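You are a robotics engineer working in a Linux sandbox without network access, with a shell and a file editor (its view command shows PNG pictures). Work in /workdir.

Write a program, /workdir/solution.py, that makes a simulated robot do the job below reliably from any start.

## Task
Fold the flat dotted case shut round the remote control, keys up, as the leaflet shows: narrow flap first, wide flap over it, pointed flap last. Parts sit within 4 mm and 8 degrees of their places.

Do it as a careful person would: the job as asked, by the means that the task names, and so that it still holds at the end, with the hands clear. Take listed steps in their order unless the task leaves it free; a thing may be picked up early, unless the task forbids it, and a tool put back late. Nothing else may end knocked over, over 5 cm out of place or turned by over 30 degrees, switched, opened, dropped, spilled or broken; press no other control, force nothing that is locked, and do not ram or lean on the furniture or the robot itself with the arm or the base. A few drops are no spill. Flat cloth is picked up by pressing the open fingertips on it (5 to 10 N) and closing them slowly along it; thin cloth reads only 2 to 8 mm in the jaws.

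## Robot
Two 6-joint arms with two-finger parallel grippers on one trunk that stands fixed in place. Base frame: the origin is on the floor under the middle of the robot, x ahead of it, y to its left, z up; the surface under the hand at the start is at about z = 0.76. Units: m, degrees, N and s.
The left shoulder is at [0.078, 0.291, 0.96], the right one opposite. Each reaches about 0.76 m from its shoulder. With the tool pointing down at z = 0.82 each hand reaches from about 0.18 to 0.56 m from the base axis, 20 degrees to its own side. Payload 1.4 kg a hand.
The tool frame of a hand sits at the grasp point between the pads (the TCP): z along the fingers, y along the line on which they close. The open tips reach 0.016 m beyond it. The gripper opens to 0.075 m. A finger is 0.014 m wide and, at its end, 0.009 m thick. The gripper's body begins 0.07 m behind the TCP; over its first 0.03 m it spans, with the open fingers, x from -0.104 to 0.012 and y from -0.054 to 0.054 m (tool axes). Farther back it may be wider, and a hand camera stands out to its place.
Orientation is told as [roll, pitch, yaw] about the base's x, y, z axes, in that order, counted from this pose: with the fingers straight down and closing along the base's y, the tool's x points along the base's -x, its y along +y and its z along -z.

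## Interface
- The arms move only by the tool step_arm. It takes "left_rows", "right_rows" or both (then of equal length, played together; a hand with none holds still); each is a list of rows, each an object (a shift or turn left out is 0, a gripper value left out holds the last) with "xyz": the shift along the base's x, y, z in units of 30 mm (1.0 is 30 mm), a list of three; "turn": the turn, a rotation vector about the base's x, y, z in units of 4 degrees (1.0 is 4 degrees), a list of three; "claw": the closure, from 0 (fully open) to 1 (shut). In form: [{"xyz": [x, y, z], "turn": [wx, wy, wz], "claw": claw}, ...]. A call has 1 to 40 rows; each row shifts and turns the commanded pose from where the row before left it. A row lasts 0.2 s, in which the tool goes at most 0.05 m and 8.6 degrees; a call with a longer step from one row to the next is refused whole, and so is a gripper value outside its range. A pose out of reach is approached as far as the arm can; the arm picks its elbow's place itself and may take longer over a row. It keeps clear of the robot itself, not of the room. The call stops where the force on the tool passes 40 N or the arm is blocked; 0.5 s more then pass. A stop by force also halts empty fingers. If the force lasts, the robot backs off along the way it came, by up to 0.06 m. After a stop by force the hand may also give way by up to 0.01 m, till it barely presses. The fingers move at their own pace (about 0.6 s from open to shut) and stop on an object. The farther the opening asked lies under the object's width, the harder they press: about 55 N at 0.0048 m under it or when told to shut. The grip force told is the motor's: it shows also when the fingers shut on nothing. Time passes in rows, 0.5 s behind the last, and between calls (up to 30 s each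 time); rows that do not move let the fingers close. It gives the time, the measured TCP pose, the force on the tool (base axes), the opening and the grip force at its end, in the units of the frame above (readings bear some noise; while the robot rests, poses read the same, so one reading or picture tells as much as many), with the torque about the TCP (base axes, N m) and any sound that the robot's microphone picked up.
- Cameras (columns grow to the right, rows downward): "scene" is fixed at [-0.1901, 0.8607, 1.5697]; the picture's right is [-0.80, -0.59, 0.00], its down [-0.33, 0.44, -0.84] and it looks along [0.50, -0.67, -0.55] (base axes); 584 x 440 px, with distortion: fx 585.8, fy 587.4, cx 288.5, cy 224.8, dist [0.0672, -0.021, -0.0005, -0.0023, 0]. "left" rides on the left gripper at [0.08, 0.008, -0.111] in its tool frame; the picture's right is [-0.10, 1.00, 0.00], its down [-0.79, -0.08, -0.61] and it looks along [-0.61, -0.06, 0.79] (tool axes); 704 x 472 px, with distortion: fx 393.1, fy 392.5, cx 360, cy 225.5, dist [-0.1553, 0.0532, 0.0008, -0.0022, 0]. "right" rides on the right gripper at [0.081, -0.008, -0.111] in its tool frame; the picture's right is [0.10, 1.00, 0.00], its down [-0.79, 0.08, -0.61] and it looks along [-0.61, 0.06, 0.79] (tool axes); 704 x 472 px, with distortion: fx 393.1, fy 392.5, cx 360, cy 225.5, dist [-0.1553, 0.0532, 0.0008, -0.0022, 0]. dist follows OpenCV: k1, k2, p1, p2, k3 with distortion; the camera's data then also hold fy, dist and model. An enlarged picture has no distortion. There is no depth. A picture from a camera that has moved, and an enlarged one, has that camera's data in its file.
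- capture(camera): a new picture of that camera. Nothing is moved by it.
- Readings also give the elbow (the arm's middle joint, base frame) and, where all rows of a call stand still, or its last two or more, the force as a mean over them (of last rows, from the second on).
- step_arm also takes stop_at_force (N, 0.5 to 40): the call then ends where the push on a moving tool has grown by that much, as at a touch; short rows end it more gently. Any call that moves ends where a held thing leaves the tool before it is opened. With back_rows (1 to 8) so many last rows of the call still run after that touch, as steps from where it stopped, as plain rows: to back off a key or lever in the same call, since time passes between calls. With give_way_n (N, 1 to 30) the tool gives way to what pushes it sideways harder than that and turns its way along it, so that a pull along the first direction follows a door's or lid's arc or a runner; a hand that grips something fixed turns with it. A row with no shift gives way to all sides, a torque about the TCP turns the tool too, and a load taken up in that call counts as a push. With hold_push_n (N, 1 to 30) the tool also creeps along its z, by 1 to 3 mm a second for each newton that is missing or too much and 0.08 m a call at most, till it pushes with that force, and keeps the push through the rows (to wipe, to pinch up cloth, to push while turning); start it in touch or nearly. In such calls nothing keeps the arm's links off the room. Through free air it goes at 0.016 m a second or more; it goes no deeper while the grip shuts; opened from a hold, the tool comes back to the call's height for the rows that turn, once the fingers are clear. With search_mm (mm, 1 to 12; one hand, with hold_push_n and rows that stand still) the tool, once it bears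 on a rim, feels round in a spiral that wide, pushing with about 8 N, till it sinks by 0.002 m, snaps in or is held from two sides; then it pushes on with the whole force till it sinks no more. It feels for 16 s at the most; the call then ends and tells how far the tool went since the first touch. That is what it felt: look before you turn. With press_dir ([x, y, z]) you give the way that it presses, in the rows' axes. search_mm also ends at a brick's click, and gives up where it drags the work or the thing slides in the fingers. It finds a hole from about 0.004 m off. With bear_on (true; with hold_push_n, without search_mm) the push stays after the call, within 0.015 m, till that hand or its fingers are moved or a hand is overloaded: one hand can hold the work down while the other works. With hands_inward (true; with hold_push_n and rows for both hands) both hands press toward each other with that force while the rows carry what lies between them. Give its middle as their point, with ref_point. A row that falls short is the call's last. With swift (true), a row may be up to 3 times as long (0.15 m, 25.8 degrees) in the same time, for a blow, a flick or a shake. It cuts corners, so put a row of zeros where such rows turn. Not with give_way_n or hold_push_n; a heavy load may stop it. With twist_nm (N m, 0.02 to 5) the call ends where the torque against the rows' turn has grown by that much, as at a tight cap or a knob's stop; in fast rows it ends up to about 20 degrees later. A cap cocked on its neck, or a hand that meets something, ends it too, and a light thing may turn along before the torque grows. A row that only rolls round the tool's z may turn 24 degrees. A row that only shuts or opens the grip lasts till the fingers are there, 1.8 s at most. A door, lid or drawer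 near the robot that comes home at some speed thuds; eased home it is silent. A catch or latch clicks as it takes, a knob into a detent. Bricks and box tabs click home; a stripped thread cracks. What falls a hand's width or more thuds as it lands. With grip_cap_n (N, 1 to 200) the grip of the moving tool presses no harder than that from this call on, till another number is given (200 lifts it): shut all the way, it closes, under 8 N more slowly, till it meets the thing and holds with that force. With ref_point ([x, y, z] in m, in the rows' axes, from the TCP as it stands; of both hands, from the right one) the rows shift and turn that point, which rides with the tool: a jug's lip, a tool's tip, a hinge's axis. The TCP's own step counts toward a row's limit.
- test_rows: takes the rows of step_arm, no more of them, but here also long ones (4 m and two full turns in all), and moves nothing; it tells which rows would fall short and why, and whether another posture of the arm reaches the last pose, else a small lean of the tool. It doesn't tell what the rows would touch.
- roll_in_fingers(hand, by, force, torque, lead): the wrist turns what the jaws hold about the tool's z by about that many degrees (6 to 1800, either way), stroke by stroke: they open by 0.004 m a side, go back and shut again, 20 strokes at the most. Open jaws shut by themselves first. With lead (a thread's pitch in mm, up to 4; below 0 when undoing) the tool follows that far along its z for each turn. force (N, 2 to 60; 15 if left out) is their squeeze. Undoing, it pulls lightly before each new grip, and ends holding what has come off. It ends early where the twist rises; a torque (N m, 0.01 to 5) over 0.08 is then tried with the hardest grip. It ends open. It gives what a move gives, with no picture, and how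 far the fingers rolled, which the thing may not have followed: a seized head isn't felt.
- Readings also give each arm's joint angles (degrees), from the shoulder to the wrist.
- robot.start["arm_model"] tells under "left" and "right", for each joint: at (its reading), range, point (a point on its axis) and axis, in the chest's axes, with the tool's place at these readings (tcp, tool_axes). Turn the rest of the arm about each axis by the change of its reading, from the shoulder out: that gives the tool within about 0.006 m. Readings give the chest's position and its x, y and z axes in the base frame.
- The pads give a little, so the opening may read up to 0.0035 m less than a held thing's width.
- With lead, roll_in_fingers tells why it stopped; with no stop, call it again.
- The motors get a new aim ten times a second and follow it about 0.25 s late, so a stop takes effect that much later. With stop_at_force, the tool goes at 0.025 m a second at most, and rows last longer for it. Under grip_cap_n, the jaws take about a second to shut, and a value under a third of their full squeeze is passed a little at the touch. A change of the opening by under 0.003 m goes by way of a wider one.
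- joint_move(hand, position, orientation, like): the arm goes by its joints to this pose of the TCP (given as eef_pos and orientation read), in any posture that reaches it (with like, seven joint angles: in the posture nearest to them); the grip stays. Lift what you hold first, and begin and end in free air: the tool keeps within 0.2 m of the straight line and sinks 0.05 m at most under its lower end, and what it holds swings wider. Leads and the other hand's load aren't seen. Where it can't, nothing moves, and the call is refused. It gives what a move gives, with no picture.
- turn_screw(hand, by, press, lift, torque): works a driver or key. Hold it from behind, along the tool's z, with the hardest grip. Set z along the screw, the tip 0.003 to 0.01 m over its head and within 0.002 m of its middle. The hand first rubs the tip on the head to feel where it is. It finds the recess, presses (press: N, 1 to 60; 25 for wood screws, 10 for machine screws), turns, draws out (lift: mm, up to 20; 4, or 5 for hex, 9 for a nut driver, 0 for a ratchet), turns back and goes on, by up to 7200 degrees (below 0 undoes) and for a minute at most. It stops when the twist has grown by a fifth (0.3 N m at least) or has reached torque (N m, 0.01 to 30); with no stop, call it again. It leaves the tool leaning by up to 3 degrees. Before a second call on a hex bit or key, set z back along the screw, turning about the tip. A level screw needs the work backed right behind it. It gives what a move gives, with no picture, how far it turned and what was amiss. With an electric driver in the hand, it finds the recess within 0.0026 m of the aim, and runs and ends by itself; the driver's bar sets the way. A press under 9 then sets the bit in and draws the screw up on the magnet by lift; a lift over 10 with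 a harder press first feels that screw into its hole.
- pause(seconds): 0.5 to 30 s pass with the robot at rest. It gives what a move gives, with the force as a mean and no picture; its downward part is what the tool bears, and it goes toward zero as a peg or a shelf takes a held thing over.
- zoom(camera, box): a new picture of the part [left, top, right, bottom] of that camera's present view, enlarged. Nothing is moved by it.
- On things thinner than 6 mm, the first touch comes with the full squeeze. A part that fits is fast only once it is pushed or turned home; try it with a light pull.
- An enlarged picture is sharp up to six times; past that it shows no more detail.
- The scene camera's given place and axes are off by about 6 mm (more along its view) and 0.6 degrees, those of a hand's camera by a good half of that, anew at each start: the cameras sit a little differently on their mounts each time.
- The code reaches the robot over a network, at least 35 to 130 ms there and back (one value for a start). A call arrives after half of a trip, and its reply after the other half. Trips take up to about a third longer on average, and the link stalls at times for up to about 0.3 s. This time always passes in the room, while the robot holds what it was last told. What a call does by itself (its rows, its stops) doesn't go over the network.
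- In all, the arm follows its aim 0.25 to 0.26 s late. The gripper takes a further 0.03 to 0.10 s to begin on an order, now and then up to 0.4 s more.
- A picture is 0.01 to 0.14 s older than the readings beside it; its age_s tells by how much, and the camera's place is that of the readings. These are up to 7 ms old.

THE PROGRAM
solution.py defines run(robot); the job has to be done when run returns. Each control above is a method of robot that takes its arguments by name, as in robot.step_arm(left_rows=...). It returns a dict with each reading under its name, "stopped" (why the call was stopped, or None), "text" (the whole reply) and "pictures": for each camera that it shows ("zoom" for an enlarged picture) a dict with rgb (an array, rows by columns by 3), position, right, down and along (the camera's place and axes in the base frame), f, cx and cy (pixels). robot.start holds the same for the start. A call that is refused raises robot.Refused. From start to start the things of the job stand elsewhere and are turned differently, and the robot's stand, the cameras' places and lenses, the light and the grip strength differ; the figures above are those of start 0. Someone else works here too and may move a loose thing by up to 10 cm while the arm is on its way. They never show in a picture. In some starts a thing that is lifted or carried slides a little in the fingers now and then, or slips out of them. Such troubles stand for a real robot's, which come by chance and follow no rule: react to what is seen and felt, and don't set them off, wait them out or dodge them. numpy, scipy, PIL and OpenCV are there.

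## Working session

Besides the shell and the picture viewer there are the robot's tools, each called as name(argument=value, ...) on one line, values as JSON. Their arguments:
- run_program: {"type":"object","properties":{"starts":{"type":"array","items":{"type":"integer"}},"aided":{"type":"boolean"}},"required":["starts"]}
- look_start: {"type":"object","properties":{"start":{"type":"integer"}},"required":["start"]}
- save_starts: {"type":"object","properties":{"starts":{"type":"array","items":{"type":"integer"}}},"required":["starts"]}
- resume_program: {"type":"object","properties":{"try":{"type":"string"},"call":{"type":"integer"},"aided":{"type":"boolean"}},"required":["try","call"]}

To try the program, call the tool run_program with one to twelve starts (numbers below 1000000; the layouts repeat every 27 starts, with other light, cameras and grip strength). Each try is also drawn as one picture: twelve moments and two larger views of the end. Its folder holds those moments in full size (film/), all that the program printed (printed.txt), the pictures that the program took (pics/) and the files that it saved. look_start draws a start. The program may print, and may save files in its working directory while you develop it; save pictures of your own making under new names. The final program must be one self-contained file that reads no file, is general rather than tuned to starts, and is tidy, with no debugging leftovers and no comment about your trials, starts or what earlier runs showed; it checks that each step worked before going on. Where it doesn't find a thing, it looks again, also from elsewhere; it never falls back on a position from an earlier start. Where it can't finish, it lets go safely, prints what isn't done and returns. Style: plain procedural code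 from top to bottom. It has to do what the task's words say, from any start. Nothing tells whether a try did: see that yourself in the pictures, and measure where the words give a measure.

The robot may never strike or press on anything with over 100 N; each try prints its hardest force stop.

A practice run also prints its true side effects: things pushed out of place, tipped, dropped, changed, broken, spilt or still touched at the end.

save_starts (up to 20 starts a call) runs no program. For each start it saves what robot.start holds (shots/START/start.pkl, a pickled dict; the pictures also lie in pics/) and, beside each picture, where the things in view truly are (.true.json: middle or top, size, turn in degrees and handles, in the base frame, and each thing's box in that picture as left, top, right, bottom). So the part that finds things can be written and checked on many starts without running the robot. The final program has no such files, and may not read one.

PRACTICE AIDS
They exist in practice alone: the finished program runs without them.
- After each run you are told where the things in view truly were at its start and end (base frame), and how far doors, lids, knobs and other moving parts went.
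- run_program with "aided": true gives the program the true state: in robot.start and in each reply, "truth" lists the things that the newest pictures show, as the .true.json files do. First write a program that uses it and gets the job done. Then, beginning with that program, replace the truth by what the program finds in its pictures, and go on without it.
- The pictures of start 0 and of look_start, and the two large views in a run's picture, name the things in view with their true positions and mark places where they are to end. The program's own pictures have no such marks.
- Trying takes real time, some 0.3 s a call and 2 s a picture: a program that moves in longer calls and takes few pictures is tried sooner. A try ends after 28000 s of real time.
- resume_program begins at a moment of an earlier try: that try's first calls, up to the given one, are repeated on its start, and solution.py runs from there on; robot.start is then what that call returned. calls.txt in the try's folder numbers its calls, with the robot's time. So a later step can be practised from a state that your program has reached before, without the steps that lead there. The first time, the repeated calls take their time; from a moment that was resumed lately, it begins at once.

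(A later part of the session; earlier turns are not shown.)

```bash
cd /workdir; cat src/p3*.py src/p4*.py
```

```text
# ---------------------------------------------------------------- moving

def start_up(robot):
    st.robot, st.reply = robot, robot.start
    st.x, st.P = np.zeros(len(STEP)), np.eye(len(STEP))
    st.present, st.remote_in, st.holding, st.glimpse, st.arm = [], False, None, None, {}
    st.free = np.zeros(MAP.shape[:2], np.float32)
    assume(CREASES, 13.5, [4, 1.5, 4, 1.5, 1.5, 2, 1.5])
    assume(MOUNT["scene"], 0, [0.005, 0.005, 0.009, 0.5, 0.5, 0.5])
    for hand in SIDE:
        assume(MOUNT[hand], 0, [0.0022, 0.0022, 0.004, 0.25, 0.25, 0.25])
        assume(OFFSET[hand], 0, [1.8, 2.2, 2.2, 2.8, 1.8, 2.0])
        assume(SAG[hand], [0, 0.03, 0.03, 0.6, 0.4, 0], [0.01, 0.08, 0.08, 0.35, 0.6, 0.3])
        st.arm[hand] = SimpleNamespace(lead=np.array([-JOINT_PLAY, JOINT_PLAY]), way=np.zeros(6, int), finger_fits=0,
                                       command=forward(hand, read_joints(hand, st.reply)))


def joints_now(hand):
    q = read_joints(hand, st.reply)
    return q + joint_error(hand, q, st.x)


def tool_now(hand):
    return forward(hand, joints_now(hand))


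def opening_now(hand):
    return st.reply[hand + "_grip_width"]


def play_rows(hand, rows, **options):
    """Send the rows. False where the arm stopped short of their end."""
    for first in range(0, len(rows), 40):
        st.reply = st.robot.step_arm(**{hand + "_rows": rows[first:first + 40]}, **options)
        if st.reply["stopped"] or "out of reach" in st.reply["text"]:
            st.arm[hand].command = forward(hand, read_joints(hand, st.reply))
            return False
    return True


def rows_to(hand, q):
    """Rows that take the commanded pose to these joint readings."""
    arm = st.arm[hand]
    p, R = forward(hand, q)
    shift, turn = p - arm.command[0], spin_between(arm.command[1], R)
    n = int(max(norm(shift) / 0.045, norm(turn) / 8)) + 1
    arm.command = p, R
    return [{"xyz": list(shift / n / 0.03), "turn": list(turn / n / 4)} for _ in range(n)]


def reading_for(hand, q):
    return q - joint_error(hand, q - joint_error(hand, q, st.x), st.x)


def follow(hand, path, free=True, opening=None, **options):
    """Run through these true joint angles, leading each joint by its friction in the way that it turns."""
    arm, rows, each = st.arm[hand], [], np.arange(6)
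    before = start = read_joints(hand, st.reply)
    for q in path:
        q = reading_for(hand, q)
        way = np.where(abs(q - before) > 0.02, q > before, arm.way)
        if ((way != arm.way) & (abs(q - before) > 0.12)).any() and len(path) > 1:
            rows += rows_to(hand, before + arm.lead[way, each])
        rows += rows_to(hand, q + arm.lead[way, each])
        arm.way, before = way, q
    if opening is not None:
        rows[0]["claw"] = claw_for(opening)
    done = play_rows(hand, rows + [{}], **options)
    if done and free:
        miss = (read_joints(hand, st.reply) - before) * (abs(before - start) > 1)
        arm.lead[arm.way, each] -= 0.25 * miss.clip(-0.5, 0.5)
        arm.lead = arm.lead.clip([-JOINT_PLAY - 0.7, JOINT_PLAY - 0.7], [-JOINT_PLAY + 0.7, JOINT_PLAY + 0.7])
    return done


def between(start, end, step, turn):
    vector = spin_between(start[1], end[1])
    n = int(max(norm(end[0] - start[0]) / step, norm(vector) / turn)) + 1
    return [(start[0] + (end[0] - start[0]) * k / n, spin(vector * k / n) @ start[1]) for k in range(1, n + 1)]


def glide(hand, poses, step=0.012, turn=5, **options):
    """Move the tool through these poses on straight lines."""
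    poses = [tool_now(hand)] + list(poses)
    path = [inverse(hand, *pose) for a, b in zip(poses, poses[1:]) for pose in between(a, b, step, turn)]
    if any(q is None for q in path):
        raise Trouble("a move is out of reach")
    return follow(hand, path, **options)


def settle(hand, pose, within=0.0013):
    """Nudge the joints that are off until the tool is at the pose."""
    arm, goal = st.arm[hand], reading_for(hand, inverse(hand, *pose))
    for _ in range(3):
        if norm(tool_now(hand)[0] - pose[0]) < within:
            break
        miss = goal - read_joints(hand, st.reply)
        nudge = np.sign(miss) * (abs(miss) > 0.1) * 0.7 * (arm.lead[1] - arm.lead[0]) / 2
        play_rows(hand, rows_to(hand, goal + arm.lead.mean(0) + nudge) + [{}])


def claw_for(opening):
    return float(np.clip(1 - opening / MAX_OPENING, 0, 1))


def set_jaws(hand, opening, force=200):
    play_rows(hand, [{"claw": claw_for(opening)}] * (5 if force < 200 else 2), grip_cap_n=force)


def swing(hand, q, opening=None):
    """Go to these joint angles on a straight line in joint space."""
    start = joints_now(hand)
    n = int(max(abs(q - start).max() / 7, norm(forward(hand, q)[0] - forward(hand, start)[0]) / 0.035)) + 1
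    return follow(hand, [start + (q - start) * k / n for k in range(1, n + 1)], opening=opening)


# ---------------------------------------------------------------- keeping clear

HAND_BALLS = np.array([(x, y, z, 0.004) for x, y, z in product((-0.1, -0.045, 0.008), (-0.05, 0, 0.05), (-0.074, -0.096))]
                      + [(0.088, 0, -0.121, 0.03), (0.05, 0, -0.105, 0.015), (-0.044, 0, -0.13, 0.04),
                         (-0.044, 0, -0.166, 0.045)])
FINGER_BALLS = np.array([(x, y, z, 0.001) for z, thick in zip(np.linspace(0.015, -0.057, 7), (2, 3, 5, 9, 14, 19, 24))
                         for x in np.linspace(0.005, 0.7 * z - 0.018, 3) for y in (0.001, thick / 1000)])
BODY = slice(2 * len(FINGER_BALLS), None)
CHEST_X = 0.15
WORK_RIGHT, WORK_CORNER = -0.47, 0.98
PARKED = {hand: inverse(hand, np.array([0.24, 0.39 * s, 1.0]), DOWNWARD) for hand, s in SIDE.items()}


def other(hand):
    return "left" if hand == "right" else "right"


def arm_balls(hand, q, opening):
    """Centres and radii of balls that cover the fingers, the hand and the forearm, in that order."""
    p, R, joints, _ = chain(hand, q)
    fingers = FINGER_BALLS + [0, opening / 2, 0, 0]
    balls = np.vstack([fingers, fingers * [1, -1, 1, 1], HAND_BALLS])
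    forearm = joints[3] + np.arange(5)[:, None] / 4 * (joints[2] - joints[3])
    return np.vstack([p + balls[:, :3] @ R.T, forearm]), np.r_[balls[:, 3], [0.045] * 5]


PARKED_BALLS = {hand: [values[BODY] for values in arm_balls(hand, PARKED[hand], MAX_OPENING)] for hand in SIDE}


def gap_to(parts, poses, centres, radii=0.0):
    gaps = [((centres - poses[part][1]) @ poses[part][0] @ SOLIDS[part].planes[:, :3].T + SOLIDS[part].planes[:, 3]).max(1)
            for part in parts]
    return (np.min(gaps, 0) - radii).min() if gaps else 1.0


def clearance(hand, centres, radii, poses):
    """The least gap to the table, the robot, the leaflet and the bounds of the work area. Fingers may meet the table."""
    x, y, z = centres.T
    idle, idle_radii = PARKED_BALLS[other(hand)]
    return min((z - radii)[BODY].min() - TABLE_Z, (x - radii)[:-5].min() - CHEST_X,
               (norm(centres[BODY, None] - idle, axis=2) - radii[BODY, None] - idle_radii).min() - 0.02,
               gap_to([LEAFLET_BODY], poses, centres, radii) - 0.005,
               y.min() - WORK_RIGHT + 0.02, (WORK_CORNER - x + y).min() + 0.02)


def Plan(hand, poses, opening=MAX_OPENING, cost=0.0, avoid=(), **more):
    return SimpleNamespace(hand=hand, poses=poses, opening=opening, cost=cost, avoid=avoid, **more)


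def ease(plan, solids):
    """How comfortably the arm takes the poses of a plan: 1 is ample, under 0 is impossible."""
    path = [inverse(plan.hand, *pose) for pose in plan.poses]
    if any(q is None for q in path):
        return -9.0
    read = np.array(path) - st.x[OFFSET[plan.hand]]
    least = min(1, (np.minimum(read - JOINT_LOW, JOINT_HIGH - read).min() - 6) / 15)
    for q in path:
        if least < 0:
            break
        balls = arm_balls(plan.hand, q, plan.opening)
        least = min(least, clearance(plan.hand, *balls, solids) / 0.02, (gap_to(plan.avoid, solids, *balls) - 0.002) / 0.008)
    return least


def best_plan(plans, cost_a_degree=0.0025):
    """The plan that is comfortable, cheap and near, or None."""
    solids, best, now = frames(st.x), None, {hand: joints_now(hand) for hand in SIDE}
    plans = list(plans)
    for plan in plans:
        q = inverse(plan.hand, *plan.poses[0])
        plan.cost += 9 if q is None else abs(q - now[plan.hand]).max() * cost_a_degree
    for plan in sorted(plans, key=lambda plan: plan.cost):
        if best and 1 - plan.cost <= best.worth:
            break
        plan.ease = ease(plan, solids)
        plan.worth = plan.ease - plan.cost
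        if plan.ease > 0 and (not best or plan.worth > best.worth):
            best = plan
    return best


def raised(q, by):
    return np.clip(q + np.array([0, -by, 0.3 * by, 0.7 * by, 0, 0]), JOINT_LOW + 4, JOINT_HIGH - 10)


def route_to(hand, goal, opening):
    """Joint angles to pass through on the way to the goal: the directest route that keeps clear, or the clearest."""
    start, solids = joints_now(hand), frames(st.x)
    things = [part for part in st.present if part != LEAFLET_BODY]

    def gap(q):
        both = [arm_balls(hand, q, width) for width in (opening, opening_now(hand))]
        return min(min(clearance(hand, *balls, solids), gap_to(things, solids, *balls), balls[0][:, 2].min() - TABLE_Z)
                   for balls in both)

    ends = [(gap(q) - 0.003, q) for q in (start, goal)]

    def shortfall(route):
        return max(0, *(min(0.025, *(near + abs(q - end).max() * 0.0005 for near, end in ends)) - gap(q)
                        for a, b in zip([start] + route, route) for q in np.linspace(a, b, 3 + int(abs(b - a).max() / 5))))

    routes = [[goal]] + [[raised(start, by), raised(goal, by), goal] for by in (10, 20)]
    routes += [[raised(start, 15), np.r_[q[0], PARKED[hand][1:4], q[4:]], raised(goal, 15), goal] for q in (start, goal)]
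    return next((route for route in routes if shortfall(route) == 0), None) or min(routes, key=shortfall)


def go_to(hand, goal, opening):
    for q in route_to(hand, goal, opening):
        if not swing(hand, q, opening):
            raise Trouble("the %s arm was stopped on its way" % hand)


def park(hand):
    if abs(joints_now(hand) - PARKED[hand]).max() > 6:
        go_to(hand, PARKED[hand], MAX_OPENING)


def travel(hand, pose, opening):
    """Bring the hand to a pose in free air, the other hand being out of the way."""
    park(other(hand))
    go_to(hand, inverse(hand, *pose), opening)


def lifted(pose, height):
    return pose[0] + UP * height, pose[1]


def summit(x):
    return outline_of(PANELS, x)[:, 2].max()


def above(pose, height):
    """The pose raised until the fingertips are well over that height."""
    return lifted(pose, max(0.0, height + 0.02 + TIP - pose[0][2]))


# ---------------------------------------------------------------- looking

CAMERA_AT = np.array([0.08, 0, -0.111])


def view(hands, target, distance=0.27, unlike=()):
    """Bring the target into a hand's camera just above the fingertips, from another side than in the poses to be unlike."""
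    plans, lowest = [], summit(st.x) + 0.035
    for scale, yaw, pitch, roll in product((1, 1.2), range(-180, 180, 20), (0, -20, -35), (0, -25, 25)):
        R = euler([roll, pitch, yaw]) @ DOWNWARD
        p = target - R @ (CAMERA_AT + distance * scale * np.array([-0.44, 0, 0.898]))
        sameness = sum(max(0, np.trace(R.T @ pose[1]) - 2) for pose in unlike)
        if p[2] > lowest:
            plans += [Plan(hand, [(p, R)], cost=1.5 * (1 + R[2, 2]) + scale + sameness) for hand in hands]
    plan = best_plan(plans)
    if not plan:
        raise Trouble("no hand can get a view")
    travel(plan.hand, plan.poses[0], MAX_OPENING)
    return plan


def take_picture(name):
    data = st.robot.capture(camera=name)["pictures"][name]
    pic = picture_from(name, data, st.reply)
    if name in SIDE:
        doubt(OFFSET[name], [0.03, 0.03, 0.04, 0.08, 0.08, 0.08])
        if pic.opening > 0.07 and st.arm[name].finger_fits < 3:
            st.arm[name].finger_fits += fit_fingers(pic)
            pic = picture_from(name, data, st.reply)
    return pic


def case_middle():
    return st.x[CASE[:3]] + UP * 0.015


def remote_place():
    R, at = frames(st.x)[REMOTE_BODY]
    return np.array([at[0], at[1], heading(R[:, 0])])


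def remote_shows():
    return st.remote_in and elevation(NARROW_FLAP) < 140


def match_case(pic):
    """Bring the estimate of the case up to date. True if it was seen, False if it is not there, None if out of sight."""
    parts, clues = PANELS + [REMOTE_BODY] * remote_shows(), colour_clues(pic)
    best = fit(pic, parts, st.x)
    if clues is None or best.seen.sum() < 25:
        return None
    flaw = lambda result: misfit(pic, clues, result.x) + 0.3 * (1 - result.share)
    if flaw(best) > 0.13:
        yaws = st.x[CASE[5]] + np.arange(-48, 49, 4)
        starts = [changed(CASE[PLANAR], place) for place in sweep(pic, case_layers(pic), st.x[CASE], 0.14, yaws, 0.005)]
        start = min(starts, key=lambda x: misfit(pic, clues, x))
        rival = min((fit(pic, parts, x) for x in (start, refolded(pic, clues, start), refolded(pic, clues, st.x))), key=flaw)
        best = rival if flaw(rival) < flaw(best) - 0.02 else best
    if best.share < 0.55 or flaw(best) > 0.4:
        return False
    adopt(best)
    if not st.remote_in:
        note_free_table(pic, PANELS)
    return True


def key_end(pic, x):
    """1 if the remote's red key shows where it should, -1 if it shows at the other end, else 0."""
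    (R, at), camera = frames(x)[REMOTE_BODY], camera_pose(pic, x)
    r, g, _ = pic.rgb.transpose(2, 0, 1)
    redness = lambda points: sample((r - g) / (r + g + 20) * pic.clear, project(pic, camera, at + points @ R.T))
    patch = np.array(list(product((-0.003, 0, 0.003), (-0.002, 0, 0.002), [0]))) + RED_KEY
    here, there = (np.sort(redness(patch * [s, s, 1]))[-3] for s in (1, -1))
    plain = np.median(redness(np.linspace(RED_KEY * [1, 0, 1], RED_KEY * [-1, 0, 1], 15)))
    return int(np.sign(here - there)) * (max(here, there) - max(plain, min(here, there)) > 0.12)


def match_remote(pic, radius=0.16):
    """Bring the estimate of the remote up to date. True if it was seen: with its red key, or else just where it was."""
    known = st.x.copy(), st.P.copy()
    results = [fit(pic, [REMOTE_BODY], st.x)]
    likeness = lambda result: (result.share > 0.6 and result.met.sum() > 16) * result.share ** 2 * result.met.sum()
    if REMOTE_BODY not in st.present or not likeness(results[0]) or results[0].share < 0.8:
        for ground in (pic.light, pic.blue):
            for x, y, yaw in sweep(pic, remote_layers(ground), known[0][REMOTE], radius, np.arange(0, 180, 4), 0.005, 3):
                on_case = on_map(map_of(PANELS), np.array([[x, y, 0]]))[0]
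                assume(REMOTE, [x, y, TABLE_Z + FLOOR * on_case, 0, 0, yaw],
                       [0.02, 0.02, 0.002, 3, 3, 8] if on_case else [0.02, 0.02, 0.0003, 0.1, 0.1, 8])
                results.append(fit(pic, [REMOTE_BODY], st.x))
        st.x, st.P = known
    best = max(results, key=lambda result: likeness(result) * (1 + abs(key_end(pic, result.x))))
    shift = (best.x - st.x)[REMOTE]
    stayed = REMOTE_BODY in st.present and norm(shift[:2]) < 0.012 and abs(wrap(2 * shift[5])) < 16
    st.glimpse = best.x[REMOTE[:2]] if likeness(best) else None
    end = key_end(pic, best.x) or stayed * (1 if abs(wrap(shift[5])) < 90 else -1)
    if likeness(best) and end:
        adopt(best)
        st.present = sorted({*st.present, REMOTE_BODY})
        if end < 0:
            assume(REMOTE, st.x[REMOTE] * [1, 1, 1, -1, -1, 1] + [0, 0, 0, 0, 0, 180], spread(REMOTE) * 2)
    return bool(likeness(best) and end)


def find_on_table(pic, thing, parts, layers, yaws, cell):
    """Search the whole work area of a picture for a thing."""
    results = []
    for x, y, yaw in sweep(pic, layers, (0.55, 0.05), 0.32, yaws, cell):
        assume_on_table(thing, (x, y), yaw, 0.02, 5)
        results.append(fit(pic, parts, st.x))
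    adopt(results[0] if thing is LEAFLET else max(results, key=lambda result: result.share * result.met.sum()))


def look_at_case(hands, distance=0.27, unlike=()):
    """Look at the case, from farther off and from other sides if need be. Gives the pose that it was seen from."""
    tried = list(unlike)
    for attempt in range(5):
        if attempt == 3:
            for hand in SIDE:
                park(hand)
            pic = take_picture("scene")
            find_on_table(pic, CASE, PANELS, case_layers(pic), np.arange(0, 360, 6), 0.007)
        plan = view(hands if attempt < 2 else SIDE, case_middle(), distance + 0.05 * min(attempt, 2), tried)
        if match_case(take_picture(plan.hand)):
            return plan.poses[0]
        tried.append(plan.poses[0])
    raise Trouble("the case is not to be seen")


def look_at_remote():
    """Look where the remote is thought to be, then over the rest of the table, following up each glimpse of it."""
    spots = [(0.55, -0.17), (0.45, -0.28), (0.62, -0.1), (0.42, -0.05), (0.45, 0.15)]
    spot, tried = st.x[REMOTE[:2]], []
    for attempt in range(10):
        plan = view(SIDE, np.r_[spot, TABLE_Z], 0.27 if REMOTE_BODY in st.present or st.glimpse is not None else 0.38, tried[-3:])
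        tried.append(plan.poses[0])
        pic = take_picture(plan.hand)
        match_case(pic)
        if match_remote(pic, 0.24):
            return True
        if st.glimpse is not None and attempt % 4 < 3:
            spot = st.glimpse
        elif attempt:
            spots = spots[1:] + spots[:1]
            spot = spots[-1]
        if attempt:
            st.present = [part for part in st.present if part != REMOTE_BODY]
        if REMOTE_BODY not in st.present:
            assume_on_table(REMOTE, spot, 0, 0.1, 90)
    return False


def approach(make_plans, what, match=match_case):
    """Go to the beginning of the best plan and look again from there, until the plan still holds after the look."""
    sure = False
    for _ in range(5):
        plan = best_plan(make_plans())
        if not plan:
            raise Trouble("no hand can reach to " + what)
        p, R = tool_now(plan.hand)
        if sure and norm(p - plan.poses[0][0]) < 0.02 and norm(spin_between(R, plan.poses[0][1])) < 8:
            return plan
        travel(plan.hand, plan.poses[0], plan.opening)
        sure = match(take_picture(plan.hand)) is not False
        if not sure:
            if match is match_case:
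                look_at_case([plan.hand])
            elif not look_at_remote():
                raise Trouble("the remote is not to be seen with its keys up")
    raise Trouble("the plan to %s keeps changing" % what)
```

```bash
cd /workdir; cat src/p5*.py
```

```text
# ---------------------------------------------------------------- folding

TIP_MIDDLE = np.array([-0.0013, 0, TIP])
TIP_CORNERS = np.array([(a, b, TIP) for a in (0.0049, -0.0075) for b in (0.003, -0.003)])
FINGER_CORNERS = np.array([(a, b, -0.014) for a in (0.007, -0.0295) for b in (0.0065, -0.0065)])


def tip_pose(point, across, lean, flip, pitch):
    """The fingertips at the point, closing in the upright plane of across and coming in from the elevation lean.
    Flip turns the hand half round, and pitch tilts it about the line on which the fingers close."""
    z, x = -ray_at(across, lean), flip * np.cross(UP, across)
    R = np.c_[x, np.cross(z, x), z] @ spin(Y * pitch)
    return point - R @ TIP_MIDDLE - z * 0.0062 * abs(np.sin(np.radians(pitch))), R


def grips(most=24):
    return product(SIDE, (1, -1), range(-most, most + 1, 12))


def jostled(after, touched=(), metres=0.004, degrees=2.0):
    """The case has been worked on: expect that state, but it may have shifted and its creases may have given."""
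    st.x[CASE], st.x[CREASES] = after[CASE], after[CREASES]
    doubt(CASE[PLANAR], [metres, metres, degrees])
    doubt(CREASES, [4, 2, 4, 2, 1, 2, 1])
    doubt(crease(np.array(touched, int)), 9)
    if remote_shows():
        doubt(REMOTE[PLANAR], [0.0005, 0.0005, 0.3])


def push_plans(panel, end, under, bite=0.002, last=0.0, slide=0.0, avoid=()):
    """Ways of turning a panel to the elevation end with the shut fingers, their tips staying under its rim by so much.
    They go bite deeper than a touch on the way and last deeper at the end, and slide toward the crease meanwhile."""
    out, hinge, start = outward(panel), frames(st.x)[panel][1], elevation(panel)
    along, after = np.cross(UP, out), changed(crease(panel), angle(panel) + end - start)
    top = max(summit(st.x), summit(after))
    stages = np.linspace(start, end, int(abs(end - start) / 10) + 3)
    depths = np.interp(stages, (start, min(start + 15, stages[1]), end), (0, bite, last))
    for turn, lean, pitch in product((1, -1) if panel == POINTED_FLAP else (0, 1, -1), (-10, 0, 10, 20, 30), (0, -15, 15, -30, 30)):
        R = spin(along * lean) @ spin(out * pitch) @ spin(UP * (heading(out) + 90 * turn)) @ DOWNWARD
        tips, higher = TIP_CORNERS @ R.T, FINGER_CORNERS @ R.T
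        front = tips[(tips @ out).argmin()]
        edge = higher[(higher @ out).argmin()] - front
        face = np.degrees(np.arctan2(edge[2], edge @ out))

        def touch(stage, gap, back=0.0):
            normal = ray_at(out, max(stage, face) - 90)
            rim = hinge + ray_at(out, stage) * LENGTH[panel] + ray_at(out, stage - 90) * SKIN
            p = rim - ray_at(out, max(stage, face)) * (under + back) - front + along * ((front - tips.mean(0)) @ along)
            p += normal * (gap - ((tips - front) @ normal).min())
            return p + UP * max(0, TABLE_Z + 0.0003 - p[2] - tips[:, 2].min()), R

        if face <= max(start - 5, 95):
            poses = [above(touch(start, 0.012), top), touch(start, 0.012), touch(start, 0.005)]
            poses += map(touch, stages, -depths, np.linspace(0, slide, len(stages)))
            poses += [touch(end, 0.008, slide), above(touch(end, 0.012, slide), top)]
            for hand in SIDE:
                yield Plan(hand, poses, 0.0, (abs(pitch) + abs(face - (80 if start < 80 else 90))) / 60, avoid, after=after)


def push(panel, *where, **how):
    plan = approach(lambda: push_plans(panel, *where, **how), "fold the " + NAME[panel])
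    hand = plan.hand
    glide(hand, plan.poses[:3], step=0.008)
    settle(hand, plan.poses[2])
    glide(hand, plan.poses[3:-2], step=0.004, free=False)
    glide(hand, plan.poses[-2:], step=0.008)
    jostled(plan.after, [panel])
    look_at_case([hand])


def strokes(side, lean, side_to, lean_to, low=68, high=110):
    """Corners of a path of side angle and flap elevation on which only one of the two creases turns at a time."""
    corners = [(side, lean)]
    while abs(side_to - side) > 2 and len(corners) < 7:
        turn = np.clip(side_to - side, min(low - lean, 0), max(high - lean, 0))
        side, lean = side + turn, lean + turn
        corners.append((side, lean))
        lean = max(low, lean_to - side_to + side)
        corners.append((side, lean))
    return np.array(corners + [(side, lean_to)])


def carry_plans(flap, side_to, leans):
    """Ways of leading a pinched flap so that its side comes to that angle and the flap to one of these elevations."""
    side = HINGE[flap][0]
    out, hinge = outward(flap), frames(st.x)[side][1]
    held = lambda a, lean, back=0.0: hinge + ray_at(out, a) * LENGTH[side] + ray_at(out, lean) * (LENGTH[flap] - 0.018 + back)
    for rank, lean_to in enumerate(leans):
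        corners = strokes(angle(side), elevation(flap), side_to, lean_to)
        after = changed([crease(side), crease(flap)], [corners[-1, 0], lean_to - corners[-1, 0]])
        top = max(summit(st.x), summit(after))
        stages = [(held(*corners[0], 0.035), corners[0, 1]), (held(*corners[0]), corners[0, 1])]
        stages += [(held(a, lean) + UP * np.interp(a, (40, 65), (0.002, 0)), lean) for start, end in zip(corners, corners[1:])
                   for a, lean in np.linspace(start, end, int(abs(end - start).max() / 10 + 1.9))[1:]]
        stages.append((held(*corners[-1], 0.035), lean_to))
        for hand, flip, pitch in grips():
            poses = [tip_pose(point, out, lean, flip, pitch) for point, lean in stages]
            yield Plan(hand, [above(poses[0], top), *poses, above(poses[-1], top)], 0.018, abs(pitch) / 60 + rank / 4, after=after)


def carry(flap, side_to, leans):
    plan = approach(lambda: carry_plans(flap, side_to, leans), "lead the " + NAME[flap])
    hand = plan.hand
    glide(hand, plan.poses[:3], step=0.008)
    settle(hand, plan.poses[2])
    set_jaws(hand, 0, 10)
    glide(hand, plan.poses[3:-2], step=0.004, turn=3, free=False)
    set_jaws(hand, 0.014)
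    glide(hand, plan.poses[-2:], step=0.008)
    jostled(plan.after, [HINGE[flap][0], flap])
    look_at_case([hand])


def squeeze_plans():
    across = outward(WIDE_SIDE)
    tops = outline_of([BASE, NARROW_SIDE, WIDE_SIDE, WIDE_FLAP], st.x) @ across
    middle = st.x[CASE[:3]] + across * ((tops.min() + tops.max()) / 2 - st.x[CASE[:3]] @ across)
    for hand, flip, pitch in grips():
        pose = tip_pose(middle + UP * 0.006, across, 90, flip, pitch)
        yield Plan(hand, [above(pose, summit(st.x) + 0.01), lifted(pose, 0.035), pose], MAX_OPENING, abs(pitch) / 60)


def squeeze():
    """Close the jaws round the case, which sets both long sides upright."""
    plan = approach(squeeze_plans, "squeeze the sides")
    hand = plan.hand
    glide(hand, plan.poses[:2], step=0.008)
    settle(hand, plan.poses[1])
    glide(hand, plan.poses[2:], step=0.005, free=False)
    set_jaws(hand, 0, 10)
    set_jaws(hand, MAX_OPENING)
    glide(hand, plan.poses[:1])
    jostled(changed([crease(NARROW_SIDE), crease(WIDE_SIDE)], 90), [WIDE_FLAP])
    look_at_case([hand])


# ---------------------------------------------------------------- moving the case and the remote

def moved(pose, start, end):
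    """The pose carried along with a thing that goes from one place (x, y, yaw) to another."""
    R = spin(UP * (end[2] - start[2]))
    return np.r_[end[:2], 0] + R @ (pose[0] - np.r_[start[:2], 0]), R @ pose[1]


def ways_between(start, end, stops=()):
    """Paths of places (x, y, yaw) that turn either way round, all along or at one spot."""
    least = wrap(end[2] - start[2])
    for turn in [least] + [least - np.sign(least) * 360] * int(abs(least) > 90):
        last = [end[0], end[1], start[2] + turn]
        for corners in [[start, last]] + [[start, [x, y, start[2]], [x, y, last[2]], last] for x, y, *_ in (start, end, *stops)]:
            steps = [np.linspace(a, b, int(norm(np.subtract(b, a) / [0.03, 0.03, 15]) + 1.9))[1:] for a, b in zip(corners, corners[1:])]
            yield np.vstack([start, *steps])


def length_of(way):
    return norm(np.diff(way, axis=0) / [1, 1, 400], axis=1).sum()


def room_gauge():
    """A function that tells how much room the case has at some places: to other things and the table's edge, and to the remote."""
    local = outline_of(PANELS, changed(CASE, 0))[::3]
    base = SOLIDS[BASE].points[::6]
    table = np.zeros(st.free.shape, np.uint8)
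    cv2.fillConvexPoly(table, cv2.convexHull(cv2.findNonZero(cv2.erode(st.free, np.ones((3, 3))))), 1)
    R, foot = frames(st.x)[LEAFLET_BODY]
    behind, aside, _ = ((MAP - foot) @ R).transpose(2, 0, 1)
    remote = map_of([REMOTE_BODY]) * (REMOTE_BODY in st.present)
    things = depth_in(((cv2.morphologyEx(st.free, cv2.MORPH_CLOSE, np.ones((5, 5))) > 0) | (table == 0))
                      & ((behind > 0) | (abs(aside) > 0.21)))
    edge, beside = depth_in(table), depth_in(remote == 0)

    def room(places):
        def least(image, points):
            turn = np.radians(places[:, 2:])
            x = places[:, :1] + np.cos(turn) * points[:, 0] - np.sin(turn) * points[:, 1]
            y = places[:, 1:2] + np.sin(turn) * points[:, 0] + np.cos(turn) * points[:, 1]
            return sample(image, np.dstack([y - MAP[0, 0, 1], x - MAP[0, 0, 0]]) / CELL).min(1)
        return np.minimum(least(things, local), least(edge, base)), least(beside, local)

    return room


def drag_plans(way):
    """Ways of pulling the case along that path, or its beginning, by the edges of one of its ends."""
    solids, along = frames(st.x), outward(HEAD_END)
    for end, (hand, flip, pitch) in product((SHORT_END, HEAD_END), grips(36)):
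        point = solids[end][1] + ray_at(outward(end), min(angle(end), 60)) * 0.018
        grip = tip_pose(np.r_[point[:2], TABLE_Z], np.cross(UP, along), 90, flip, pitch)
        poses = [above(grip, summit(st.x)), grip]
        for place in way:
            pose = lifted(moved(grip, way[0], place), 0.001)
            if ease(Plan(hand, [pose, above(pose, summit(st.x))]), solids) < 0.15:
                break
            poses.append(pose)
        done = len(poses) - 2
        if done > 1:
            yield Plan(hand, poses + [above(poses[-1], summit(st.x))], cost=abs(pitch) / 90 + (end == HEAD_END) / 10
                       + (done < len(way)) * (0.5 + 3 * length_of(way[done - 1:])), after=changed(CASE[PLANAR], way[done - 1]))


def best_way(goal, room):
    """The path for the case to that place and what it costs."""
    def cost(way):
        things, remote = room(way)
        return (length_of(way) + 40 * max(0, min(things[0], 0.015) - things.min()) + 10 * max(0, min(remote[0], 0.01) - remote.min()))

    stops = goal[:2] + np.array(list(product((-0.05, 0, 0.05), (-0.1, -0.05, 0, 0.05))))
    return min(((cost(way), way) for way in ways_between(st.x[CASE[PLANAR]], goal, stops)), key=lambda pair: pair[0])


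def drag(goal):
    plan = approach(lambda: drag_plans(best_way(goal, room_gauge())[1]), "pull the case")
    hand = plan.hand
    glide(hand, plan.poses[:1] + [lifted(plan.poses[1], 0.004)], step=0.008)
    settle(hand, lifted(plan.poses[1], 0.004))
    glide(hand, plan.poses[1:2], step=0.003, free=False)
    set_jaws(hand, 0, 20)
    if opening_now(hand) > 0.045:
        glide(hand, plan.poses[2:-1], step=0.008, turn=3, free=False)
        jostled(plan.after, metres=0.008, degrees=3)
    set_jaws(hand, MAX_OPENING)
    glide(hand, [above(tool_now(hand), summit(st.x))])
    look_at_case([hand])


REMOTE_JAWS = 0.066
HANDY = (0.43, -0.17)
REMOTE_RIM = SOLIDS[REMOTE_BODY].points[::5]


def remote_grips():
    solids = frames(st.x)
    for hand, flip, pitch in grips(48):
        grip = tip_pose(solids[REMOTE_BODY][1] + UP * 0.003, spin(UP * remote_place()[2])[:, 1], 90, flip, pitch)
        plan = Plan(hand, [lifted(grip, 0.06), grip], REMOTE_JAWS, abs(pitch) / 90)
        if ease(plan, solids) > 0.2:
            yield plan


def remote_plans():
    """Ways of carrying the remote into the case; the wrong way round only where the wrist can't do better."""
    solids, start = frames(st.x), remote_place()
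    rise = TABLE_Z + FLOOR + 0.045 - solids[REMOTE_BODY][1][2]
    for grip, turned in product(remote_grips(), (0, 180)):
        for way in ways_between(start, st.x[CASE[PLANAR]] + [0, 0, turned], [HANDY]):
            rims = np.vstack([np.r_[x, y, TABLE_Z + 0.05] + REMOTE_RIM @ spin(UP * yaw).T for x, y, yaw in way])
            if gap_to([LEAFLET_BODY], solids, rims) > 0.01:
                poses = grip.poses + [lifted(moved(grip.poses[1], start, place), rise) for place in way]
                yield Plan(grip.hand, poses + [lifted(poses[-1], -0.045)], REMOTE_JAWS, grip.cost + turned / 120 + length_of(way) / 2,
                           turned=turned, after=np.r_[way[-1, :2], TABLE_Z + FLOOR, 0, 0, way[-1, 2]])


def rake_plans():
    """Ways of drawing the remote nearer with the shut fingertips on the end that has no keys."""
    solids = frames(st.x)
    spot = solids[REMOTE_BODY][1] + solids[REMOTE_BODY][0] @ [0.058, 0, REMOTE_TOP]
    for hand, way, lean, turn in product(SIDE, range(0, 360, 20), (0, 15, 30, 45), (0, 90, -90)):
        radial, pull = heading(spot - JOINT_AT[0] - Y * 0.3 * SIDE[hand]), spin(UP * way)[:, 0] * 0.08
        R = euler([0, -lean, radial]) @ spin(UP * turn) @ DOWNWARD
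        tips = TIP_CORNERS @ R.T
        start = spot - np.r_[tips.mean(0)[:2], tips[:, 2].min()]
        steps = [UP * 0.05, UP * 0.006, -UP * 0.006, pull - UP * 0.006, pull + UP * 0.05]
        crowding = max(0, 0.04 - gap_to(PANELS, solids, np.array([spot + pull])))
        yield Plan(hand, [(start + step, R) for step in steps], 0.0, lean / 150 + 8 * norm((spot + pull)[:2] - HANDY) + 20 * crowding,
                   after=remote_place() + pull * 0.6)


def rake():
    plan = approach(rake_plans, "draw the remote nearer", match_remote)
    glide(plan.hand, plan.poses[:2], step=0.008)
    settle(plan.hand, plan.poses[1])
    glide(plan.hand, plan.poses[2:4], step=0.005, free=False)
    glide(plan.hand, plan.poses[4:])
    assume_on_table(REMOTE, plan.after, plan.after[2], 0.03, 30)


def holds_remote(hand):
    return 0.04 < opening_now(hand) < 0.05


def carry_remote():
    plan = approach(remote_plans, "pick up the remote", match_remote)
    hand = plan.hand
    glide(hand, plan.poses[:2], step=0.008)
    settle(hand, plan.poses[1])
    set_jaws(hand, 0, 25)
    st.holding = hand
    if holds_remote(hand) and glide(hand, plan.poses[2:-1], free=False) and holds_remote(hand):
        set_remote_down(plan)
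    else:
        assume_on_table(REMOTE, tool_now(hand)[0], heading(tool_now(hand)[1][:, 0]), 0.03, 20)
    set_jaws(hand, 0.058)
    st.holding = None
    glide(hand, [above(tool_now(hand), summit(st.x))])
    jostled(st.x, metres=0.002, degrees=1)


def set_remote_down(plan):
    """Hold the remote just over the base, see how it sits in the fingers, and lower it onto its place."""
    hand, hover = plan.hand, 0.014
    pose = lifted(plan.poses[-1], hover)
    glide(hand, [pose], step=0.008)
    settle(hand, pose)
    assume(REMOTE, plan.after + np.r_[UP * hover, 0, 0, 0], [0.004, 0.004, 0.002, 2, 3, 2])
    pic = take_picture(hand)
    starts = [changed(REMOTE[:3], st.x[REMOTE[:3]] + outward(HEAD_END) * slip) for slip in (0, -0.008, 0.008, -0.016, 0.016)]
    result = max((fit(pic, PANELS + [REMOTE_BODY], x) for x in starts), key=lambda result: result.met[REMOTE_BODY] * result.share)
    if result.share > 0.6:
        adopt(result)
    place = st.x[CASE[PLANAR]] + [0, 0, 180 * round((remote_place()[2] - st.x[CASE[5]]) / 180)]
    pose = lifted(moved(tool_now(hand), remote_place(), place), TABLE_Z + FLOOR - st.x[REMOTE[2]])
    glide(hand, [lifted(pose, 0.005)], step=0.004)
    settle(hand, lifted(pose, 0.005))
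    glide(hand, [pose], step=0.003, free=False)
    assume(REMOTE, [place[0], place[1], TABLE_Z + FLOOR, 0, 0, place[2]], [0.003, 0.003, 0.0005, 0.3, 0.3, 2])


# ---------------------------------------------------------------- choosing where to work

TRIALS = [([14, 60, 14, 60, 14, 14, 60], lambda: carry_plans(POINTED_FLAP, 55, [110, 100])),
          ([14, 60, 14, 60, 14, 14, 60], lambda: carry_plans(WIDE_FLAP, 86, [100])),
          ([14, 60, 14, 60, 14, 14, 60], lambda: carry_plans(NARROW_FLAP, 55, [110, 100])),
          ([90, 90, 90, 20, 14, 14, 14], lambda: carry_plans(WIDE_FLAP, 90, [148, 136, 124]))]


def plan_in(state, make_plans):
    known, st.x = st.x, state
    plan = best_plan(make_plans(), cost_a_degree=0)
    st.x = known
    return plan


def awkwardness(place):
    """How hard the most demanding moves would be with the case at this place."""
    state, worst = changed(CASE[PLANAR], place), 0
    for creases, make_plans in TRIALS:
        plan = plan_in(changed(CREASES, creases, state), make_plans)
        if not plan:
            return 99
        worst = max(worst, 1 - plan.worth)
    plan = None if st.remote_in else plan_in(state, remote_plans)
    if st.remote_in or plan and not plan.turned:
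        return worst
    again = plan_in(changed(REMOTE, np.r_[place[:2], TABLE_Z + FLOOR, 0, 0, place[2] + 180], state), remote_plans)
    return worst + (0.3 if again and not again.turned else 3)


def choose_place():
    """A free place where the case lies lengthwise for one arm and crosswise for the other, and that it can be pulled to."""
    room, places = room_gauge(), []
    for x, y, hand, turn in product((0.37, 0.395, 0.42), np.arange(-0.18, 0.19, 0.02), SIDE, (-12, 0, 12, 168, 180, 192)):
        yaw = heading([x - 0.06, y - 0.3 * SIDE[hand]]) + turn
        places.append([x, y, yaw] - spin(UP * yaw)[:, 0] * 0.05)
    things, remote = room(np.array(places))
    crowding = 30 * np.maximum(0, 0.015 - things) + 20 * np.maximum(0, 0.03 - remote)
    costs = [(crowding[k] + best_way(places[k], room)[0] / 2, k) for k in np.argsort(crowding, kind="stable")
             if crowding[k] < max(np.sort(crowding)[60], 0.05)]
    best = (9, None)
    for cost, k in sorted(costs):
        if cost + 0.45 < best[0]:
            best = min(best, (cost + awkwardness(places[k]), k), key=lambda pair: pair[0])
    if best[1] is None:
        raise Trouble("there is no free place to work at")
    return places[best[1]]
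```

```bash
cd /workdir; cat src/p6*.py; cat solution.py; cat dev/hook.py dev/ld.py dev/build.py dev/C dev/L
```

```text
# ---------------------------------------------------------------- the job

def survey():
    """Find the leaflet and the case, and let each hand learn from several views of the case how far it is off."""
    pic = take_picture("scene")
    st.present = [LEAFLET_BODY]
    find_on_table(pic, LEAFLET, [LEAFLET_BODY], leaflet_layers(pic), np.arange(90, 271, 3), 0.008)
    st.present = PANELS + [LEAFLET_BODY]
    find_on_table(pic, CASE, PANELS, case_layers(pic), np.arange(0, 360, 6), 0.007)
    for hand in SIDE:
        park(hand)
    pic = take_picture("scene")
    result = fit(pic, st.present, st.x)
    if result.share > 0.55:
        adopt(result)
    note_free_table(pic, PANELS)
    for hand in SIDE:
        seen = []
        for distance in (0.33, 0.25, 0.25, 0.3):
            seen.append(look_at_case([hand], distance, seen))
    assume_on_table(REMOTE, (0.53, -0.18), 0, 0.1, 90)
    look_at_remote()


def tries(count, failure):
    yield from range(count)
    raise Trouble(failure)


def find_remote():
    if not look_at_remote():
        raise Trouble("the remote is not to be seen with its keys up")


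def bring_remote_in_reach():
    for _ in tries(5, "the remote stays out of reach"):
        if REMOTE_BODY not in st.present or any(remote_grips()):
            return
        rake()
        find_remote()


def place_case():
    goal = choose_place()
    for _ in tries(7, "the case can't be pulled to where the hands reach all round it"):
        if norm(st.x[CASE[:2]] - goal[:2]) < 0.012 and abs(wrap(st.x[CASE[5]] - goal[2])) < 5:
            return
        drag(goal)


def lay_remote():
    for _ in tries(9, "the remote does not get to its place in the case"):
        find_remote()
        off = st.x[REMOTE] - st.x[CASE]
        off[5] = wrap(off[5])
        if (abs(np.r_[off[:3] @ euler(st.x[CASE[3:]]) - UP * FLOOR, off[5]]) < [0.0028, 0.0022, 0.003, 1.8]).all():
            st.remote_in = True
            assume(REMOTE, [off[0], off[1], FLOOR, 0, 0, off[5]], [0.001, 0.001, 0.0002, 0.1, 0.1, 0.5])
            return
        bring_remote_in_reach()
        carry_remote()


def raise_halfway(flap):
    """Lift the flap and lead it up until its side can be pushed."""
    side = HINGE[flap][0]
    for _ in tries(7, "the %s does not stay up" % NAME[side]):
        if elevation(flap) < 58:
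            push(flap, 74, 0.012)
        elif angle(side) < 38 or elevation(flap) < 88:
            carry(flap, 55, [110, 100])
        else:
            return


def raise_wide_side():
    """Stand the wide side up with its flap held open for the narrow one."""
    for _ in tries(9, "the wide side does not stand with its flap open"):
        if elevation(WIDE_FLAP) < 58:
            push(WIDE_FLAP, 72, 0.012)
        elif not 50 < angle(WIDE_SIDE) < 96 or angle(WIDE_FLAP) > 28:
            carry(WIDE_FLAP, 86, [100])
        elif angle(WIDE_SIDE) < 84:
            push(WIDE_SIDE, 88, 0.005, bite=0.0)
        else:
            return


def stand(panel, aim, enough):
    for attempt in tries(5, "the %s does not stand" % NAME[panel]):
        if angle(panel) >= enough:
            return
        push(panel, aim + 1.5 * attempt, 0.005, bite=0.002 * (angle(panel) < 40))


def lay_down(flap, last, avoid=()):
    for attempt in tries(5, "the %s does not lie flat" % NAME[flap]):
        if min(angle(flap) + 90, elevation(flap) + 3) > 176 or elevation(flap) > 178:
            return
        push(flap, min(angle(HINGE[flap][0]), 90) + 90, 0.02 if flap == POINTED_FLAP else 0.012, last=last + 0.0005 * attempt,
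             slide=0.004, avoid=avoid)


def fold():
    raise_halfway(NARROW_FLAP)
    raise_wide_side()
    stand(NARROW_SIDE, 88, 84)
    lay_down(NARROW_FLAP, 0.0, [WIDE_FLAP])
    if elevation(WIDE_FLAP) < 120:
        carry(WIDE_FLAP, angle(WIDE_SIDE), [148, 136, 124])
    lay_down(WIDE_FLAP, 0.001)
    squeeze()
    lay_down(WIDE_FLAP, 0.001)
    stand(SHORT_END, 94, 86)
    raise_halfway(POINTED_FLAP)
    stand(HEAD_END, 93, 86)
    lay_down(POINTED_FLAP, 0.002)


def run(robot):
    start_up(robot)
    survey()
    bring_remote_in_reach()
    place_case()
    lay_remote()
    fold()
import sys; sys.path.insert(0,'/workdir/dev')
import build,hook,traceback; build.load(globals())
real_run=run
def run(robot):
    spy=hook.install(globals(),robot,['look_at_remote','rake','drag','carry_remote','push','carry','squeeze','choose_place']); spy.verbose=1
    try:
        real_run(spy)
    except Exception: spy.log(traceback.format_exc())
    spy.save()
import sys,pickle,time,traceback,copy; sys.path.insert(0,'/workdir/dev')
import numpy as np, build
np.set_printoptions(precision=1,suppress=True,linewidth=200)
NAMES=['narrow side','narrow flap','wide side','wide flap','short end','head end','pointed flap']
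class Spy:
    def __init__(s,r,g):
        s.r=r; s.g=g; s.start=r.start; s.Refused=r.Refused; s.n=0; s.truth={}; s.f=open('log.txt','w'); s.note(r.start); s.verbose=0; s.t0=time.time()
    def log(s,*a): print(*a,file=s.f,flush=True)
    def note(s,r):
        for t in r.get('truth',[]) or []: s.truth[t['name']]=t
    def angles(s): return np.array([s.truth.get('remote case '+n,{}).get('now',np.nan) for n in NAMES])
    def case(s):
        import data; return data.true_x(s.truth)
    def state(s):
        if 'red dotted remote case' not in s.truth: return ''
        t=s.truth['red dotted remote case']; x=s.case(); r=s.truth.get('remote control',{})
        return 'T '+' '.join(f'{a:.0f}' for a in s.angles())+f" c {x[0]*1000:.0f},{x[1]*1000:.0f},{t['centre'][2]*1000:.0f},{x[5]:.0f},t{t['tilt']} r {x[13]*1000:.0f},{x[14]*1000:.0f},{x[15]*1000:.0f},{(x[18]+90)%180-90:.0f},t{r.get('tilt')}"
    def __getattr__(s,k):
        def call(**kw):
            r=getattr(s.r,k)(**kw); s.n+=1; s.note(r)
            ex=[l for l in r['text'].split('\n') if not l.startswith(('time_s','left_','right_','chest')) and 'joints allow' not in l and l.strip()]
            if ex and k=='step_arm' or r.get('stopped'): s.log(f'  #{s.n} !',r.get('stopped'),ex)
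            if s.verbose and k=='step_arm':
                h='left' if 'left_rows' in kw else 'right'; s.log(f'  #{s.n}',h[0],len(kw[h+'_rows']),s.state(),'F',np.array(r[h+'_force']).round(),f"w {r[h+'_grip_width']*1000:.1f}")
            if k in('capture','zoom'):
                st=s.g['st']; pickle.dump(dict(name=kw['camera'],pic=list(r['pictures'].values())[0],reply={a:b for a,b in st.reply.items() if a not in('pictures','truth')},st={a:copy.deepcopy(b) for a,b in vars(st).items() if a not in('robot','reply','pics','pic')},truth=dict(s.truth)),open(f'p{s.n:03d}.pkl','wb'))
            return r
        return call
    def est(s):
        g=s.g; st=g['st']; x=st.x; R=g['euler'](x[3:6]); Rr,at=g['frames'](x)[8]; rel=(at-x[:3])@R*1000
        out='E '+' '.join(f'{a:.0f}' for a in x[6:13])+f' c {x[0]*1000:.0f},{x[1]*1000:.0f},{x[5]:.0f}'
        if 8 in st.present: out+=f" r {rel[0]:.1f},{rel[1]:.1f},{rel[2]:.1f},{(g['heading'](Rr[:,0])-x[5]+180)%360-180:.1f}"
        return out
    def save(s,name='state'):
        pickle.dump({a:b for a,b in vars(s.g['st']).items() if a not in('robot',)}|dict(truth=s.truth,reply={a:b for a,b in s.g['st'].reply.items() if a!='pictures'}),open(f'{name}.pkl','wb'))
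def install(g,robot,names=()):
    spy=Spy(robot,g); seen={}
    def wrapf(n,f):
        def w(*a,**k):
            spy.log(f'#{spy.n} t{time.time()-spy.t0:.0f} > {n}',*[g['NAME'][b] if isinstance(b,int) and i==0 else b for i,b in enumerate(a) if isinstance(b,(str,int,float,np.ndarray))])
            return f(*a,**k)
        return w
    def wrapm(n,f):
        def w(pic,*a,**k):
            seen.clear(); seen['fits']=0; t0=time.time(); r=f(pic,*a,**k); res=seen.get('r'); ex=''
            if n=='match_case':
                c=g['colour_clues'](pic); ex=f"mis {g['misfit'](pic,c,g['st'].x):.2f}" if c else ''
            spy.log(f'#{spy.n}',n[6:],pic.name[0],r,f'{res.share:.2f} n{res.met.sum():.0f}' if res else '',ex,f"f{seen['fits']}",spy.est(),'|',spy.state())
            return r
        return w
    ad=g['adopt']; fe=g['fit_edges']
    def adopt(r): seen['r']=r; ad(r)
    def fit_edges(*a): seen['fits']=seen.get('fits',0)+1; return fe(*a)
    g['adopt']=adopt; g['fit_edges']=fit_edges
    for n in names: g[n]=wrapf(n,g[n])
    for n in('match_case','match_remote'): g[n]=wrapm(n,g[n])
    ap=g['approach']
    def approach(mk,what,*a):
        if a and a[0].__name__!='w': a=(g[a[0].__name__],)
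        p=ap(mk,what,*(a or (g['match_case'],)))
        spy.log(f'   plan {what}: {p.hand} ease {p.ease:.2f} cost {p.cost:.2f} q',g['inverse'](p.hand,*p.poses[1]).round()); return p
    g['approach']=approach
    return spy
import sys,pickle,glob; sys.path.insert(0,'/workdir/dev')
import build,data; from mont import mont
build.load(globals())
np.set_printoptions(precision=1,suppress=True,linewidth=200)
def load(f):
    d=pickle.load(open(f,'rb')); vars(st).update(d['st']); st.reply=d['reply']
    pic=picture_from(d['name'],d['pic'],d['reply']); pic.raw=d['pic']['rgb']; pic.truth=d['truth']
    pic.angles=np.array([d['truth'].get('remote case '+n,{}).get('now',np.nan) for n in NAME[1:]])
    return pic
def classes(pic): return (np.dstack([pic.blue,(1-pic.blue-pic.red).clip(0,1)*pic.light,pic.red])*255*(0.3+0.7*pic.clear[...,None])).astype(np.uint8)
def load_state(f): vars(st).update(pickle.load(open(f,'rb')))
def overlay(pic,r,im=None):
    im=pic.raw[...,::-1].copy() if im is None else im
    if hasattr(r,'edges'):
        uv=project(pic,camera_pose(pic,r.x),placed(frames(r.x),r.edges.owner,r.edges.local))
        for p,h in zip(uv,r.hits): cv2.circle(im,tuple(int(v) for v in p.round()),1 if h else 2,(0,255,0) if h else (0,255,255),-1)
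    return im
import json,table
class FakeRobot:
    def __init__(s,n): s.start=pickle.load(open(f'/workdir/shots/{n}/start.pkl','rb'))
def shot(n,name='scene'):
    r=FakeRobot(n); start_up(r); pic=picture_from(name,r.start['pictures'][name],r.start); pic.raw=r.start['pictures'][name]['rgb']; pic.truth=table.truth(n); return pic
def wire(pic,x,parts,im,col=(0,255,0),s=1):
    poses=frames(x)
    for part in parts:
        P=SOLIDS[part].points; uv=project(pic,camera_pose(pic,x),placed(poses,np.full(len(P),part),P))
        for p in uv: cv2.circle(im,tuple(int(v) for v in (p*s).round()),1,col,-1)
    return im
import glob
def source(): return ''.join(open(f).read() for f in sorted(glob.glob('/workdir/src/p*.py')))
def load(g): exec(compile(source(),'/workdir/dev/all.py','exec'),g); open('/workdir/dev/all.py','w').write(source())
if __name__=='__main__': open('/workdir/solution.py','w').write(source())
#!/usr/bin/env python3
# compact log: drop move lines whose true state did not change
import sys,subprocess,re
t=subprocess.run(['/workdir/dev/L']+sys.argv[1:2],capture_output=True,text=True).stdout
last=None
for l in t.split('\n'):
    m=re.match(r'  #(\d+) ([lr]) (\d+) (T.*) F (.*)',l)
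    if m:
        if m.group(4)==last: continue
        last=m.group(4)
    print(l.split(' | ')[0] if ' look ' in l and len(sys.argv)<3 else l)
#!/bin/bash
d=$(ls -d /workdir/runs/* | tail -1); [ -n "$1" ] && d=$(ls -d /workdir/runs/$1* | tail -1); echo $d; cat $d/log.txt
```

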